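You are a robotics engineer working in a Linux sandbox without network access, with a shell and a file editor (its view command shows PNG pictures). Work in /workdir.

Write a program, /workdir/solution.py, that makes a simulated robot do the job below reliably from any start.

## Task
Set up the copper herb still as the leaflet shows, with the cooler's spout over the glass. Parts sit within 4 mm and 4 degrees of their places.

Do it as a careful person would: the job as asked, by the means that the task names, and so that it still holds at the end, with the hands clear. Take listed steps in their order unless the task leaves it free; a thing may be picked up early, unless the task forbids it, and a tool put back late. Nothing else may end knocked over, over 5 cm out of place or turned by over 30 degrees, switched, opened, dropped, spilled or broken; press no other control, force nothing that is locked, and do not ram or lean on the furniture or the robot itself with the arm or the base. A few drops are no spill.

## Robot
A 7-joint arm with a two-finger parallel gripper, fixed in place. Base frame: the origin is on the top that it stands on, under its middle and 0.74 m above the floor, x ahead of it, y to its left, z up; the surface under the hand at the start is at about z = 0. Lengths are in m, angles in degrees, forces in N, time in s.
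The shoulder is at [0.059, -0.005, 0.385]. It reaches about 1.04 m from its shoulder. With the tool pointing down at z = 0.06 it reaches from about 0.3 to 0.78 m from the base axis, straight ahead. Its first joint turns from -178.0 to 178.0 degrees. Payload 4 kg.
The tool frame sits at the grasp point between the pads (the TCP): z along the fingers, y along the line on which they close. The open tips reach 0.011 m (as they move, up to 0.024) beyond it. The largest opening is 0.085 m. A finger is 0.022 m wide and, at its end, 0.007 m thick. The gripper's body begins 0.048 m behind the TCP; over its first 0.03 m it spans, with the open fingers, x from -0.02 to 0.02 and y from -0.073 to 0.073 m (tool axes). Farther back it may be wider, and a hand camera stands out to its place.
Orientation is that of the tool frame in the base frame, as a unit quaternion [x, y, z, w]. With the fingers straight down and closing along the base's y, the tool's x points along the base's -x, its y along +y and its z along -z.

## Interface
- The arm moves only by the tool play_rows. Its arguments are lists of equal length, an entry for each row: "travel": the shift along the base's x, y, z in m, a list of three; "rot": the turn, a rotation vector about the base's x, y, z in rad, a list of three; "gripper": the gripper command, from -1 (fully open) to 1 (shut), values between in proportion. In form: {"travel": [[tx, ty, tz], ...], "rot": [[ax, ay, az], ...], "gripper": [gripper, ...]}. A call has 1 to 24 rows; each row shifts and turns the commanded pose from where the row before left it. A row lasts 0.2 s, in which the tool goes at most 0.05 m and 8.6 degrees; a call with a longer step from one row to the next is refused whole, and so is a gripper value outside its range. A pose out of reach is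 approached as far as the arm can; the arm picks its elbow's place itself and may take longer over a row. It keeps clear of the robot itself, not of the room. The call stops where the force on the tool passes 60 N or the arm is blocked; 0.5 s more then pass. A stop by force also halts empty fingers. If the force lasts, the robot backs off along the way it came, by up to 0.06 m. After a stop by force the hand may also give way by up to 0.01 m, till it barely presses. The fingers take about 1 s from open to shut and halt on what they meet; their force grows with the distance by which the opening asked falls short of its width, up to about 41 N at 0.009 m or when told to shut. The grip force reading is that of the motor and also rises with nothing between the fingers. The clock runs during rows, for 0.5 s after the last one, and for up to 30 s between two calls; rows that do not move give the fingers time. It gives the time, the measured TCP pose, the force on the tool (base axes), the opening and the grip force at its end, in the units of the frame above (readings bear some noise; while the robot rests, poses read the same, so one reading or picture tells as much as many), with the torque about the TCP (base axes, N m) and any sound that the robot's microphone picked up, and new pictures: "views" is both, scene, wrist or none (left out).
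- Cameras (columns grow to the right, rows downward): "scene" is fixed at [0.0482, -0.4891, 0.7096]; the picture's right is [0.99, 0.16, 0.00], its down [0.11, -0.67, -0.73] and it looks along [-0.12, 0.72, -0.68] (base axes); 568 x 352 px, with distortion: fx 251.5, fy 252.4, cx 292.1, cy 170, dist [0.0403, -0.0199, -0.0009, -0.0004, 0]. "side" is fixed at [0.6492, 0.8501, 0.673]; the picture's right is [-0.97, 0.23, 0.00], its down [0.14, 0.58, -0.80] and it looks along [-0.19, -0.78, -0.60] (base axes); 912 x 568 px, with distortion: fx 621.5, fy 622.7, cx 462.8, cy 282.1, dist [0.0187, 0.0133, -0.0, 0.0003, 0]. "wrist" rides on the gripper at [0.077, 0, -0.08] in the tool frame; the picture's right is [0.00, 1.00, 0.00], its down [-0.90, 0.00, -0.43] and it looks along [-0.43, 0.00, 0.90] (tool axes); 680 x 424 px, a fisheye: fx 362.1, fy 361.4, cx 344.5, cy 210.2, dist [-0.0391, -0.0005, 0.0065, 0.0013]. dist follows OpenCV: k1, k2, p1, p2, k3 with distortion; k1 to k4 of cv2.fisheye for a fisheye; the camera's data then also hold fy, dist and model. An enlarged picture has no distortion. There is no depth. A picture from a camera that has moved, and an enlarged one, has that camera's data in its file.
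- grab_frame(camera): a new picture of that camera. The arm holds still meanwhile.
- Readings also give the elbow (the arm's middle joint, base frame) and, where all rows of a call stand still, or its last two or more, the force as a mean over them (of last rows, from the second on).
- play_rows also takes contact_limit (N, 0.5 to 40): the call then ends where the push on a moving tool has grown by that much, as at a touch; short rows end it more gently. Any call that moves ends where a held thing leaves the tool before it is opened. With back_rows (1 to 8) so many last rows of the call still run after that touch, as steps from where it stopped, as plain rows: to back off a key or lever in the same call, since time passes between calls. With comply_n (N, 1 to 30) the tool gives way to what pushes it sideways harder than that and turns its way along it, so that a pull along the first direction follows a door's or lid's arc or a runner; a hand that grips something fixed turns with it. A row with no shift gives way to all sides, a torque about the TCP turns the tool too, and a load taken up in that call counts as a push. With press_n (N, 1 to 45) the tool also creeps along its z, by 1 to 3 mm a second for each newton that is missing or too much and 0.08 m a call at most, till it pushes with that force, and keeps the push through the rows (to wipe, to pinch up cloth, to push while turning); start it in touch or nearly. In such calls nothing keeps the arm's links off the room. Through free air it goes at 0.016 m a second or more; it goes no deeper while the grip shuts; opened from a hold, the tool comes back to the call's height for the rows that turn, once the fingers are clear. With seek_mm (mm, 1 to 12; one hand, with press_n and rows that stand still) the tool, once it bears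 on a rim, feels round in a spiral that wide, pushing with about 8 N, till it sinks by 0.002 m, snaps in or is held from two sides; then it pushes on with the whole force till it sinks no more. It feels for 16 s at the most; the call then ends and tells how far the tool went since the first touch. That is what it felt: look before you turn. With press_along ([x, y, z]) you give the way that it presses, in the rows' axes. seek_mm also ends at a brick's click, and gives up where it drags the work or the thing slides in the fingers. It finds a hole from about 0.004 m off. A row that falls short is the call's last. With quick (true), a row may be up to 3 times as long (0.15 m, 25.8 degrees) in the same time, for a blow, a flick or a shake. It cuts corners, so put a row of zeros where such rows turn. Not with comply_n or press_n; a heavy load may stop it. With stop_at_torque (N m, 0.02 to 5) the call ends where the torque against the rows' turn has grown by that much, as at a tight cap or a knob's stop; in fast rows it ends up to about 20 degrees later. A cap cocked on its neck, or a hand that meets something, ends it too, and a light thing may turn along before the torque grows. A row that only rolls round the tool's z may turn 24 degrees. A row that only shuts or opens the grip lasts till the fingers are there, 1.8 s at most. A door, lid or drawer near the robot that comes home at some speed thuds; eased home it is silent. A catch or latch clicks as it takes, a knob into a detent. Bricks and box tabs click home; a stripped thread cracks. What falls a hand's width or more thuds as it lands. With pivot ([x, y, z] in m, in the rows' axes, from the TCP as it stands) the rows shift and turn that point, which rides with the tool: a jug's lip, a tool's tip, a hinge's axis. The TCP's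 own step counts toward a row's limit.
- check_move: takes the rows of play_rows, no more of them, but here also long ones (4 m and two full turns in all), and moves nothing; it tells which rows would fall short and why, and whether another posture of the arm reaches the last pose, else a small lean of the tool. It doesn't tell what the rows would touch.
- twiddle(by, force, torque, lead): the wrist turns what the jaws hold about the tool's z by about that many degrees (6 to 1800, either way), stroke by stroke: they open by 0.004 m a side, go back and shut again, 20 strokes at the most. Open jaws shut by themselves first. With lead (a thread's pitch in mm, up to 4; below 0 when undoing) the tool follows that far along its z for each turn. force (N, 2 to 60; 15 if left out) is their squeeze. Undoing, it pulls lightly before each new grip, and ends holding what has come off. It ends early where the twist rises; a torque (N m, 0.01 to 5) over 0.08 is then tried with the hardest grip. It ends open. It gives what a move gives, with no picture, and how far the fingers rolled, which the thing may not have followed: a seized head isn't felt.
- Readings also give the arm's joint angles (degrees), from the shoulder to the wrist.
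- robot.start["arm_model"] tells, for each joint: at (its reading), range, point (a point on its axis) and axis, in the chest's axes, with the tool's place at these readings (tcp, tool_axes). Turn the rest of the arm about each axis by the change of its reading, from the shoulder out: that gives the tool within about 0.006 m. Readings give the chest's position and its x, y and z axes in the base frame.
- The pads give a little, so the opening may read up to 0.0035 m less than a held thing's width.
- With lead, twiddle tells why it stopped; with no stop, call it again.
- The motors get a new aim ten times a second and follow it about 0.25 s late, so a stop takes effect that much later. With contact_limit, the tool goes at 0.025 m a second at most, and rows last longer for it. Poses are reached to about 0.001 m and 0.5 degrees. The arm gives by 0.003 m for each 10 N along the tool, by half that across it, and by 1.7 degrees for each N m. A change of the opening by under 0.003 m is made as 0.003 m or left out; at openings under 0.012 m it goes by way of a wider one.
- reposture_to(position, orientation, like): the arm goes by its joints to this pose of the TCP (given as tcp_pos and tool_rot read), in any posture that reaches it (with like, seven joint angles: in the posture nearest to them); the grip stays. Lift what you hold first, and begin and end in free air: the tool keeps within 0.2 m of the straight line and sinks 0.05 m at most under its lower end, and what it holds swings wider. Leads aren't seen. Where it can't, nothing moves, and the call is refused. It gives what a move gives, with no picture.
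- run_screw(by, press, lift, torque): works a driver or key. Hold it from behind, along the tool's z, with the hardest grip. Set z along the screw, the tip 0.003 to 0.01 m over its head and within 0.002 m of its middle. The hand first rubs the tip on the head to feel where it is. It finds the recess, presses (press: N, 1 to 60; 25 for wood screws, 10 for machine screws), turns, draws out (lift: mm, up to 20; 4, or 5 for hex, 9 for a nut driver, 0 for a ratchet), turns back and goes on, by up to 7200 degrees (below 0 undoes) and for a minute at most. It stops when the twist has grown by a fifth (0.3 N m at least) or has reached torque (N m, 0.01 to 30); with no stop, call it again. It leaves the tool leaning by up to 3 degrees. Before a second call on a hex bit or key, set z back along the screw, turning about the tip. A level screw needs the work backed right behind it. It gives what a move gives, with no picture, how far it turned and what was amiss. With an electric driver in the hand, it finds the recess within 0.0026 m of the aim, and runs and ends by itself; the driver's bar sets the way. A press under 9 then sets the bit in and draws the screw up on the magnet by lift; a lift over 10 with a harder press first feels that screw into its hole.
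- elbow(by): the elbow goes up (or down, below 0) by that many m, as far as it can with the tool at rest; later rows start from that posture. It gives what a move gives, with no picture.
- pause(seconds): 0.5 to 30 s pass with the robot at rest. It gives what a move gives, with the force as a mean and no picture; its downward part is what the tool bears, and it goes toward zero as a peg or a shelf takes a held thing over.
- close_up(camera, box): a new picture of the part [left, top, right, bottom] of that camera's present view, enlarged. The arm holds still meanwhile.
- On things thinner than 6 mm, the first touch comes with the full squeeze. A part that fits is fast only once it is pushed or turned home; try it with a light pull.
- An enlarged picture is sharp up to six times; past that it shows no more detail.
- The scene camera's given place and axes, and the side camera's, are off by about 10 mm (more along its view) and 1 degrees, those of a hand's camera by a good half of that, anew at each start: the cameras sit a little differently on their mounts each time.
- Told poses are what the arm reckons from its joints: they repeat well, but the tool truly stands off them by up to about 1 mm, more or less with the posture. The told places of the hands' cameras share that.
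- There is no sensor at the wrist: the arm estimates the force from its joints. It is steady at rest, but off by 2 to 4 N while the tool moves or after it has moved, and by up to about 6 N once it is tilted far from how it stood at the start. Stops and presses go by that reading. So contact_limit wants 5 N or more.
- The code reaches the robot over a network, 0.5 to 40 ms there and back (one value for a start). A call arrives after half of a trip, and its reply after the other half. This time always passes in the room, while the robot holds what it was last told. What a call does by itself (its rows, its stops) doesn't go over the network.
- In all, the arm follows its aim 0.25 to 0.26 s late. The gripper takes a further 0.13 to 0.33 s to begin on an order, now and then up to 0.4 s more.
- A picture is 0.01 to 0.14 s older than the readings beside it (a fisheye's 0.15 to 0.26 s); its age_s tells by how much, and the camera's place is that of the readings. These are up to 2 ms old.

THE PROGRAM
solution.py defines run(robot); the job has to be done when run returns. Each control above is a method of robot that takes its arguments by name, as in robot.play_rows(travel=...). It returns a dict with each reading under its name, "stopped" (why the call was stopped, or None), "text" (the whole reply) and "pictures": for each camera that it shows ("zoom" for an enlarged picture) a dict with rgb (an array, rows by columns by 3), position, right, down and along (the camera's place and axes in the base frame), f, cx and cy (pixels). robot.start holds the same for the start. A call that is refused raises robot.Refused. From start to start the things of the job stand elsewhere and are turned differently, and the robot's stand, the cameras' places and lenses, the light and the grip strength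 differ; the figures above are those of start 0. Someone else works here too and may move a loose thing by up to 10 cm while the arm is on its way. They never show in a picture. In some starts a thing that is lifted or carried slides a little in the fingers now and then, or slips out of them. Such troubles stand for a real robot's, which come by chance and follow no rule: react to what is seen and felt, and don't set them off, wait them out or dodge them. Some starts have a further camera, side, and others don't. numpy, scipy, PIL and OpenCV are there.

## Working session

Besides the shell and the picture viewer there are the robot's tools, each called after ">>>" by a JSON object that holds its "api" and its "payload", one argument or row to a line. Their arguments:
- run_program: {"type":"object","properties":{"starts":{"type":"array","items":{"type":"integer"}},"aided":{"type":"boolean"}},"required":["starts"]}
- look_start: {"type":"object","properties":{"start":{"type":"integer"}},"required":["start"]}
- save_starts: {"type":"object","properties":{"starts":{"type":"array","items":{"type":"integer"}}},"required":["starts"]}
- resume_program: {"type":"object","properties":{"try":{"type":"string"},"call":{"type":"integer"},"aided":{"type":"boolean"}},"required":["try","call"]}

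Start 0 reads:
time: 0.0
tcp_pos: [0.5226, 0.1497, 0.3407]
tool_rot: [0.0, 1.0, 0.0, 0.0]
wrist_force: [0.0, 0.0, 0.0]
moment: [0.02, 0.0, -0.01]
grip_width: 0.0851
gripper_force: 0.1
joint angles: [-10.4, 35.4, -48.8, 82.1, 26.9, 74.6, 139.8]
elbow: [0.294, -0.051, 0.731]
chest position: [0.0001, -0.0001, 0.3849]
chest axes: [[1.0, -0.0002, 0.0], [0.0002, 1.0, 0.0], [0.0, 0.0, 1.0]]
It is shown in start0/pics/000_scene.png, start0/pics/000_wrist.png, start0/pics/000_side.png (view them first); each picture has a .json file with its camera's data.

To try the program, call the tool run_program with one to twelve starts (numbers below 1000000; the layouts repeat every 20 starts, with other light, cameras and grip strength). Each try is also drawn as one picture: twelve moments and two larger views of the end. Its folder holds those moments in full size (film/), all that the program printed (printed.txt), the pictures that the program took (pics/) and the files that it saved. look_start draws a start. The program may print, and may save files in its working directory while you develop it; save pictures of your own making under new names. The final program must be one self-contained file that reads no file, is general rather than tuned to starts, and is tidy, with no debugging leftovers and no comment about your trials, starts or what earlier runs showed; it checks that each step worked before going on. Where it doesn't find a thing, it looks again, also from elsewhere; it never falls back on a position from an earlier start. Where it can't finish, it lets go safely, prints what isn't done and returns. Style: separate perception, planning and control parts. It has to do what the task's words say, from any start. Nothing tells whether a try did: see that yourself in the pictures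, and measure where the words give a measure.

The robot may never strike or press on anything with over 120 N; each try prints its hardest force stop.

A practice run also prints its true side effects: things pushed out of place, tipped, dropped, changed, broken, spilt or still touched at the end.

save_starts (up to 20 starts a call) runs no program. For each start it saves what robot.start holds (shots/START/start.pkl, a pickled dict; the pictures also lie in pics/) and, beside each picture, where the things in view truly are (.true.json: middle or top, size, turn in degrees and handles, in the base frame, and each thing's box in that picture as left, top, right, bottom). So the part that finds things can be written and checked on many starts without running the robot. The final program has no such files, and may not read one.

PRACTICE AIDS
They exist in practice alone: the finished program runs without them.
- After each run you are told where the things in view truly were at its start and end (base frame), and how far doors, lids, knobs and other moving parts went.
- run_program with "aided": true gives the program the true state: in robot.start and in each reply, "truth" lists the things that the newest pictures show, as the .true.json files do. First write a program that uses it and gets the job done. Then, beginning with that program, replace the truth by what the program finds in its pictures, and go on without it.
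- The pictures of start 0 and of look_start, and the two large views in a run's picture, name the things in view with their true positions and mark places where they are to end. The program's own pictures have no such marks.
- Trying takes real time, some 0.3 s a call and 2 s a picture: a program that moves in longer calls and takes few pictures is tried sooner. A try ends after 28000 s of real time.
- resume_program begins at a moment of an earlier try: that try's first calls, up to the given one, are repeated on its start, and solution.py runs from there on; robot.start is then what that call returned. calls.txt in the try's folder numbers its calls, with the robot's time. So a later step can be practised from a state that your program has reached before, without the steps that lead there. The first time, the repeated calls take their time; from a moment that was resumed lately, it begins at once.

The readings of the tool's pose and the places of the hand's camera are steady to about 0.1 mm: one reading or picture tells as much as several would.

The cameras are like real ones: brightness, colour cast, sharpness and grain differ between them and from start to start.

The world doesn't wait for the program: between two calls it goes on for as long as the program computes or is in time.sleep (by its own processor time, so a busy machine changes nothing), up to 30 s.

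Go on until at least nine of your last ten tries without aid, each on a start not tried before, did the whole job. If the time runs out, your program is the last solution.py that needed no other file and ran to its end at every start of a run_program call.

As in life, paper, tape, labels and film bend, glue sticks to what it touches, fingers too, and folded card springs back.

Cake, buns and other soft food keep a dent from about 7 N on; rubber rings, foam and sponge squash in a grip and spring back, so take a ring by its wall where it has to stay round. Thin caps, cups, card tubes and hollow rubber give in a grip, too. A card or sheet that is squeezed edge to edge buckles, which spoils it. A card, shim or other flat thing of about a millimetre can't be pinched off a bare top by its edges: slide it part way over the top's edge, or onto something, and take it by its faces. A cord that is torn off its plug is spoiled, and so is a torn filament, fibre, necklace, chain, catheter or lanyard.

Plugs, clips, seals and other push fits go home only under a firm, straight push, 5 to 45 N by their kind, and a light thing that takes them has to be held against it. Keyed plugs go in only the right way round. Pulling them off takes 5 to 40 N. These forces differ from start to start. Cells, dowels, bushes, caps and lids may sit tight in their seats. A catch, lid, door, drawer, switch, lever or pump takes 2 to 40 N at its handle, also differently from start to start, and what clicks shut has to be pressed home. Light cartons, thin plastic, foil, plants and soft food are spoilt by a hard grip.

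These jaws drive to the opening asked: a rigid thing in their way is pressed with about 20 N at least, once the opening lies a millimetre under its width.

```bash
cd /workdir; ls -laR . | head -50; for f in start0/pics/*.json; do echo $f; cat $f; echo; done; python3 -c "import cv2, numpy, scipy; print(cv2.__version__, numpy.__version__, scipy.__version__)"; nproc; free -g
```

```text
.:
total 16
drwxr-xr-x  4 agent agent 4096 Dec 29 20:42 .
drwxr-xr-x 22 root  root  4096 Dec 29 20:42 ..
drwxr-xr-x  2 agent agent 4096 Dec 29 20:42 pics
drwxr-xr-x  3 agent agent 4096 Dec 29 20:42 start0

./pics:
total 8
drwxr-xr-x 2 agent agent 4096 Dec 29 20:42 .
drwxr-xr-x 4 agent agent 4096 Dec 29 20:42 ..

./start0:
total 12
drwxr-xr-x 3 agent agent 4096 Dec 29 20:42 .
drwxr-xr-x 4 agent agent 4096 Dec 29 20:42 ..
drwxr-xr-x 2 agent agent 4096 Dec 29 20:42 pics

./start0/pics:
total 1604
drwxr-xr-x 2 agent agent   4096 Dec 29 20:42 .
drwxr-xr-x 3 agent agent   4096 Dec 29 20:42 ..
-rw-r--r-- 1 agent agent    276 Jan  1  1970 000_scene.json
-rw-r--r-- 1 agent agent 312991 Jan  1  1970 000_scene.png
-rw-r--r-- 1 agent agent    271 Jan  1  1970 000_side.json
-rw-r--r-- 1 agent agent 847289 Jan  1  1970 000_side.png
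-rw-r--r-- 1 agent agent    271 Jan  1  1970 000_wrist.json
-rw-r--r-- 1 agent agent 455555 Jan  1  1970 000_wrist.png
start0/pics/000_scene.json
{"position": [0.0482, -0.4891, 0.7096], "right": [0.987, 0.1607, 0.0], "down": [0.1091, -0.6701, -0.7342], "along": [-0.1179, 0.7246, -0.679], "f": 251.5, "cx": 292.1, "cy": 170.0, "fy": 252.4, "dist": [0.0403, -0.0199, -0.0009, -0.0004, 0], "model": "radial", "age_s": 0.052}
start0/pics/000_side.json
{"position": [0.6492, 0.8501, 0.673], "right": [-0.9728, 0.2318, 0.0], "down": [0.1392, 0.5842, -0.7996], "along": [-0.1853, -0.7778, -0.6006], "f": 621.5, "cx": 462.8, "cy": 282.1, "fy": 622.7, "dist": [0.0187, 0.0133, -0.0, 0.0003, 0], "model": "radial", "age_s": 0.07}
start0/pics/000_wrist.json
{"position": [0.4466, 0.1501, 0.4206], "right": [0.0011, 1.0, 0.0003], "down": [0.9038, -0.0011, 0.428], "along": [0.428, -0.0002, -0.9038], "f": 362.1, "cx": 344.5, "cy": 210.2, "fy": 361.4, "dist": [-0.0391, -0.0005, 0.0065, 0.0013], "model": "fisheye", "age_s": 0.202}
4.12.0 2.3.5 1.16.1
2
               total        used        free      shared  buff/cache   available
Mem:               3           0           3           0           0           3
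Swap:              0           0           0
```

View /workdir/start0/pics/000_scene.png

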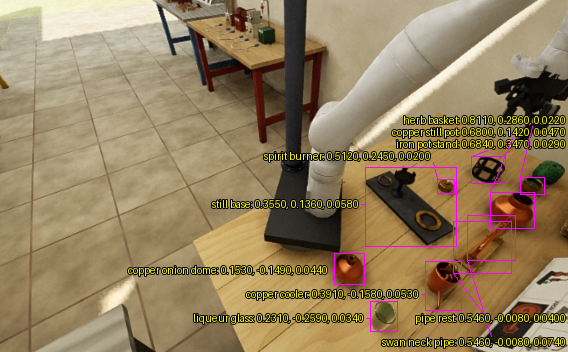

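View /workdir/start0/pics/000_wrist.png

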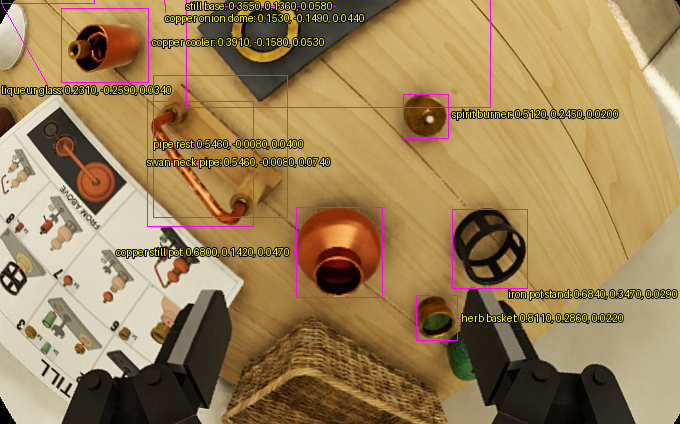

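View /workdir/start0/pics/000_side.png

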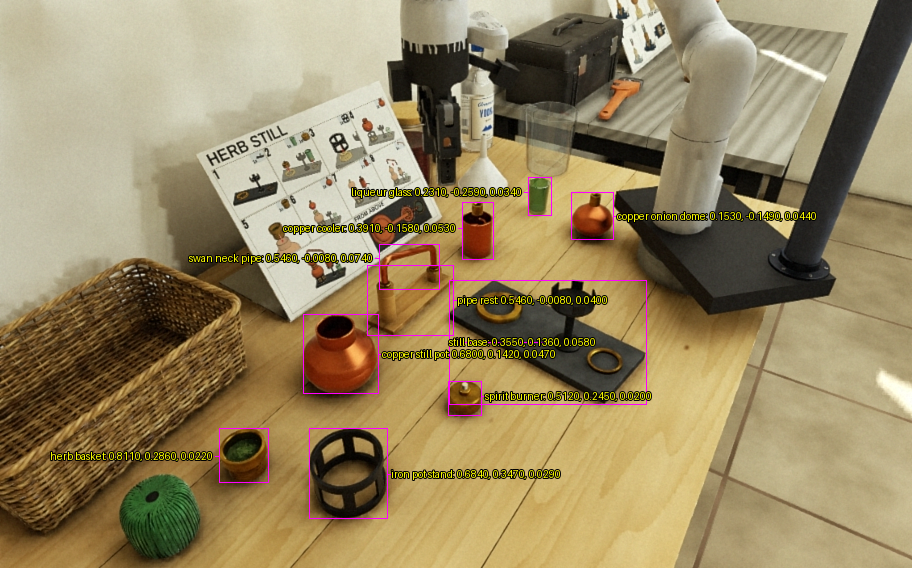

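>>> {"api": "save_starts", "payload": {
  "starts": [0,1,2,3,4,5,6,7,8,9,10,11,12,13,14,15,16,17,18,19]
}}

```text
shots/0: start.pkl, pics/000_scene.true.json, pics/000_wrist.true.json, pics/000_side.true.json
shots/1: start.pkl, pics/000_scene.true.json, pics/000_wrist.true.json, pics/000_side.true.json
shots/2: start.pkl, pics/000_scene.true.json, pics/000_wrist.true.json, pics/000_side.true.json
shots/3: start.pkl, pics/000_scene.true.json, pics/000_wrist.true.json, pics/000_side.true.json
shots/4: start.pkl, pics/000_scene.true.json, pics/000_wrist.true.json, pics/000_side.true.json
shots/5: start.pkl, pics/000_scene.true.json, pics/000_wrist.true.json, pics/000_side.true.json
shots/6: start.pkl, pics/000_scene.true.json, pics/000_wrist.true.json, pics/000_side.true.json
shots/7: start.pkl, pics/000_scene.true.json, pics/000_wrist.true.json, pics/000_side.true.json
shots/8: start.pkl, pics/000_scene.true.json, pics/000_wrist.true.json, pics/000_side.true.json
shots/9: start.pkl, pics/000_scene.true.json, pics/000_wrist.true.json, pics/000_side.true.json
shots/10: start.pkl, pics/000_scene.true.json, pics/000_wrist.true.json, pics/000_side.true.json
shots/11: start.pkl, pics/000_scene.true.json, pics/000_wrist.true.json, pics/000_side.true.json
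shots/12: start.pkl, pics/000_scene.true.json, pics/000_wrist.true.json, pics/000_side.true.json
shots/13: start.pkl, pics/000_scene.true.json, pics/000_wrist.true.json, pics/000_side.true.json
shots/14: start.pkl, pics/000_scene.true.json, pics/000_wrist.true.json, pics/000_side.true.json
shots/15: start.pkl, pics/000_scene.true.json, pics/000_wrist.true.json, pics/000_side.true.json
shots/16: start.pkl, pics/000_scene.true.json, pics/000_wrist.true.json, pics/000_side.true.json
shots/17: start.pkl, pics/000_scene.true.json, pics/000_wrist.true.json, pics/000_side.true.json
shots/18: start.pkl, pics/000_scene.true.json, pics/000_wrist.true.json, pics/000_side.true.json
shots/19: start.pkl, pics/000_scene.true.json, pics/000_wrist.true.json, pics/000_side.true.json
```

```bash
cd /workdir; ls -R shots | head -40; cat shots/0/pics/*.true.json | head -150
```

```text
shots:
0
1
10
11
12
13
14
15
16
17
18
19
2
3
4
5
6
7
8
9

shots/0:
pics
start.pkl

shots/0/pics:
000_scene.json
000_scene.png
000_scene.true.json
000_side.json
000_side.png
000_side.true.json
000_wrist.json
000_wrist.png
000_wrist.true.json

shots/1:
pics
start.pkl
{"time_s": 0.0, "things": [{"name": "still base", "centre": [0.355, 0.136, 0.058], "size": [0.3, 0.124, 0.116], "yaw": 127.0, "tilt": 0, "foot_top_z": [0.0, 0.116], "box": [365, 167, 456, 246]}, {"name": "spirit burner", "centre": [0.512, 0.245, 0.02], "size": [0.048, 0.048, 0.04], "yaw": -6.0, "tilt": 0, "foot_top_z": [0.0, 0.04], "box": [437, 179, 454, 193]}, {"name": "iron pot stand", "centre": [0.684, 0.347, 0.029], "size": [0.089, 0.089, 0.058], "yaw": -154.0, "tilt": 0, "foot_top_z": [0.0, 0.058], "box": [471, 156, 505, 183]}, {"name": "copper still pot", "centre": [0.68, 0.142, 0.047], "size": [0.11, 0.11, 0.094], "yaw": -151.0, "tilt": 0,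 "foot_top_z": [0.0, 0.094], "box": [490, 192, 534, 228]}, {"name": "herb basket", "centre": [0.811, 0.286, 0.022], "size": [0.056, 0.056, 0.043], "yaw": -132.0, "tilt": 0, "foot_top_z": [0.0, 0.043], "box": [520, 177, 544, 194]}, {"name": "copper onion dome", "centre": [0.153, -0.149, 0.044], "size": [0.082, 0.082, 0.088], "yaw": 145.0, "tilt": 0, "foot_top_z": [0.0, 0.088], "box": [334, 253, 364, 284]}, {"name": "liqueur glass", "centre": [0.231, -0.259, 0.034], "size": [0.048, 0.048, 0.068], "yaw": 147.0, "tilt": 0, "foot_top_z": [0.0, 0.068], "box": [370, 301, 397, 331]}, {"name": "copper cooler", "centre": [0.391, -0.158, 0.053], "size": [0.099, 0.058, 0.105], "yaw": -104.0, "tilt": 0, "foot_top_z": [0.0, 0.105], "box": [425, 261, 461, 310]}, {"name": "swan neck pipe", "centre": [0.546, -0.008, 0.074], "size": [0.153, 0.018, 0.112], "yaw": -136.0, "tilt": 0, "foot_top_z": [0.018, 0.13], "box": [467, 215, 515, 260]}, {"name": "pipe rest", "centre": [0.546, -0.008, 0.04], "size": [0.18, 0.056, 0.079], "yaw": -136.0, "tilt": 0, "foot_top_z": [0.0, 0.079], "box": [453, 221, 511, 273]}]}{"time_s": 0.0, "things": [{"name": "still base", "centre": [0.355, 0.136, 0.058], "size": [0.3, 0.124, 0.116], "yaw": 127.0, "tilt": 0, "foot_top_z": [0.0, 0.116], "box": [449, 280, 646, 404]}, {"name": "spirit burner", "centre": [0.512, 0.245, 0.02], "size": [0.048, 0.048, 0.04], "yaw": -6.0, "tilt": 0, "foot_top_z": [0.0, 0.04], "box": [448, 381, 481, 415]}, {"name": "iron pot stand", "centre": [0.684, 0.347, 0.029], "size": [0.089, 0.089, 0.058], "yaw": -154.0, "tilt": 0, "foot_top_z": [0.0, 0.058], "box": [309, 428, 387, 518]}, {"name": "copper still pot", "centre": [0.68, 0.142, 0.047], "size": [0.11, 0.11, 0.094], "yaw": -151.0, "tilt": 0, "foot_top_z": [0.0, 0.094], "box": [303, 314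, 378, 393]}, {"name": "herb basket", "centre": [0.811, 0.286, 0.022], "size": [0.056, 0.056, 0.043], "yaw": -132.0, "tilt": 0, "foot_top_z": [0.0, 0.043], "box": [219, 428, 268, 482]}, {"name": "copper onion dome", "centre": [0.153, -0.149, 0.044], "size": [0.082, 0.082, 0.088], "yaw": 145.0, "tilt": 0, "foot_top_z": [0.0, 0.088], "box": [571, 192, 613, 239]}, {"name": "liqueur glass", "centre": [0.231, -0.259, 0.034], "size": [0.048, 0.048, 0.068], "yaw": 147.0, "tilt": 0, "foot_top_z": [0.0, 0.068], "box": [528, 177, 551, 215]}, {"name": "copper cooler", "centre": [0.391, -0.158, 0.053], "size": [0.099, 0.058, 0.105], "yaw": -104.0, "tilt": 0, "foot_top_z": [0.0, 0.105], "box": [462, 202, 493, 259]}, {"name": "swan neck pipe", "centre": [0.546, -0.008, 0.074], "size": [0.153, 0.018, 0.112], "yaw": -136.0, "tilt": 0, "foot_top_z": [0.018, 0.13], "box": [379, 244, 439, 289]}, {"name": "pipe rest", "centre": [0.546, -0.008, 0.04], "size": [0.18, 0.056, 0.079], "yaw": -136.0, "tilt": 0, "foot_top_z": [0.0, 0.079], "box": [367, 265, 453, 335]}]}{"time_s": 0.0, "things": [{"name": "still base", "centre": [0.355, 0.136, 0.058], "size": [0.3, 0.124, 0.116], "yaw": 127.0, "tilt": 0, "foot_top_z": [0.0, 0.116], "box": [186, -110, 490, 107]}, {"name": "spirit burner", "centre": [0.512, 0.245, 0.02], "size": [0.048, 0.048, 0.04], "yaw": -6.0, "tilt": 0, "foot_top_z": [0.0, 0.04], "box": [403, 94, 448, 138]}, {"name": "iron pot stand", "centre": [0.684, 0.347, 0.029], "size": [0.089, 0.089, 0.058], "yaw": -154.0, "tilt": 0, "foot_top_z": [0.0, 0.058], "box": [452, 209, 527, 288]}, {"name": "copper still pot", "centre": [0.68, 0.142, 0.047], "size": [0.11, 0.11, 0.094], "yaw": -151.0, "tilt": 0, "foot_top_z": [0.0, 0.094], "box": [296, 207, 382, 297]}, {"name": "herb basket", "centre":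 [0.811, 0.286, 0.022], "size": [0.056, 0.056, 0.043], "yaw": -132.0, "tilt": 0, "foot_top_z": [0.0, 0.043], "box": [416, 295, 457, 340]}, {"name": "copper onion dome", "centre": [0.153, -0.149, 0.044], "size": [0.082, 0.082, 0.088], "yaw": 145.0, "tilt": 0, "foot_top_z": [0.0, 0.088], "box": [43, -157, 161, -60]}, {"name": "liqueur glass", "centre": [0.231, -0.259, 0.034], "size": [0.048, 0.048, 0.068], "yaw": 147.0, "tilt": 0, "foot_top_z": [0.0, 0.068], "box": [1, -92, 94, 3]}, {"name": "copper cooler", "centre": [0.391, -0.158, 0.053], "size": [0.099, 0.058, 0.105], "yaw": -104.0, "tilt": 0, "foot_top_z": [0.0, 0.105], "box": [61, 8, 148, 82]}, {"name": "swan neck pipe", "centre": [0.546, -0.008, 0.074], "size": [0.153, 0.018, 0.112], "yaw": -136.0, "tilt": 0, "foot_top_z": [0.018, 0.13], "box": [147, 101, 253, 226]}, {"name": "pipe rest", "centre": [0.546, -0.008, 0.04], "size": [0.18, 0.056, 0.079], "yaw": -136.0, "tilt": 0, "foot_top_z": [0.0, 0.079], "box": [153, 75, 287, 217]}]}
```

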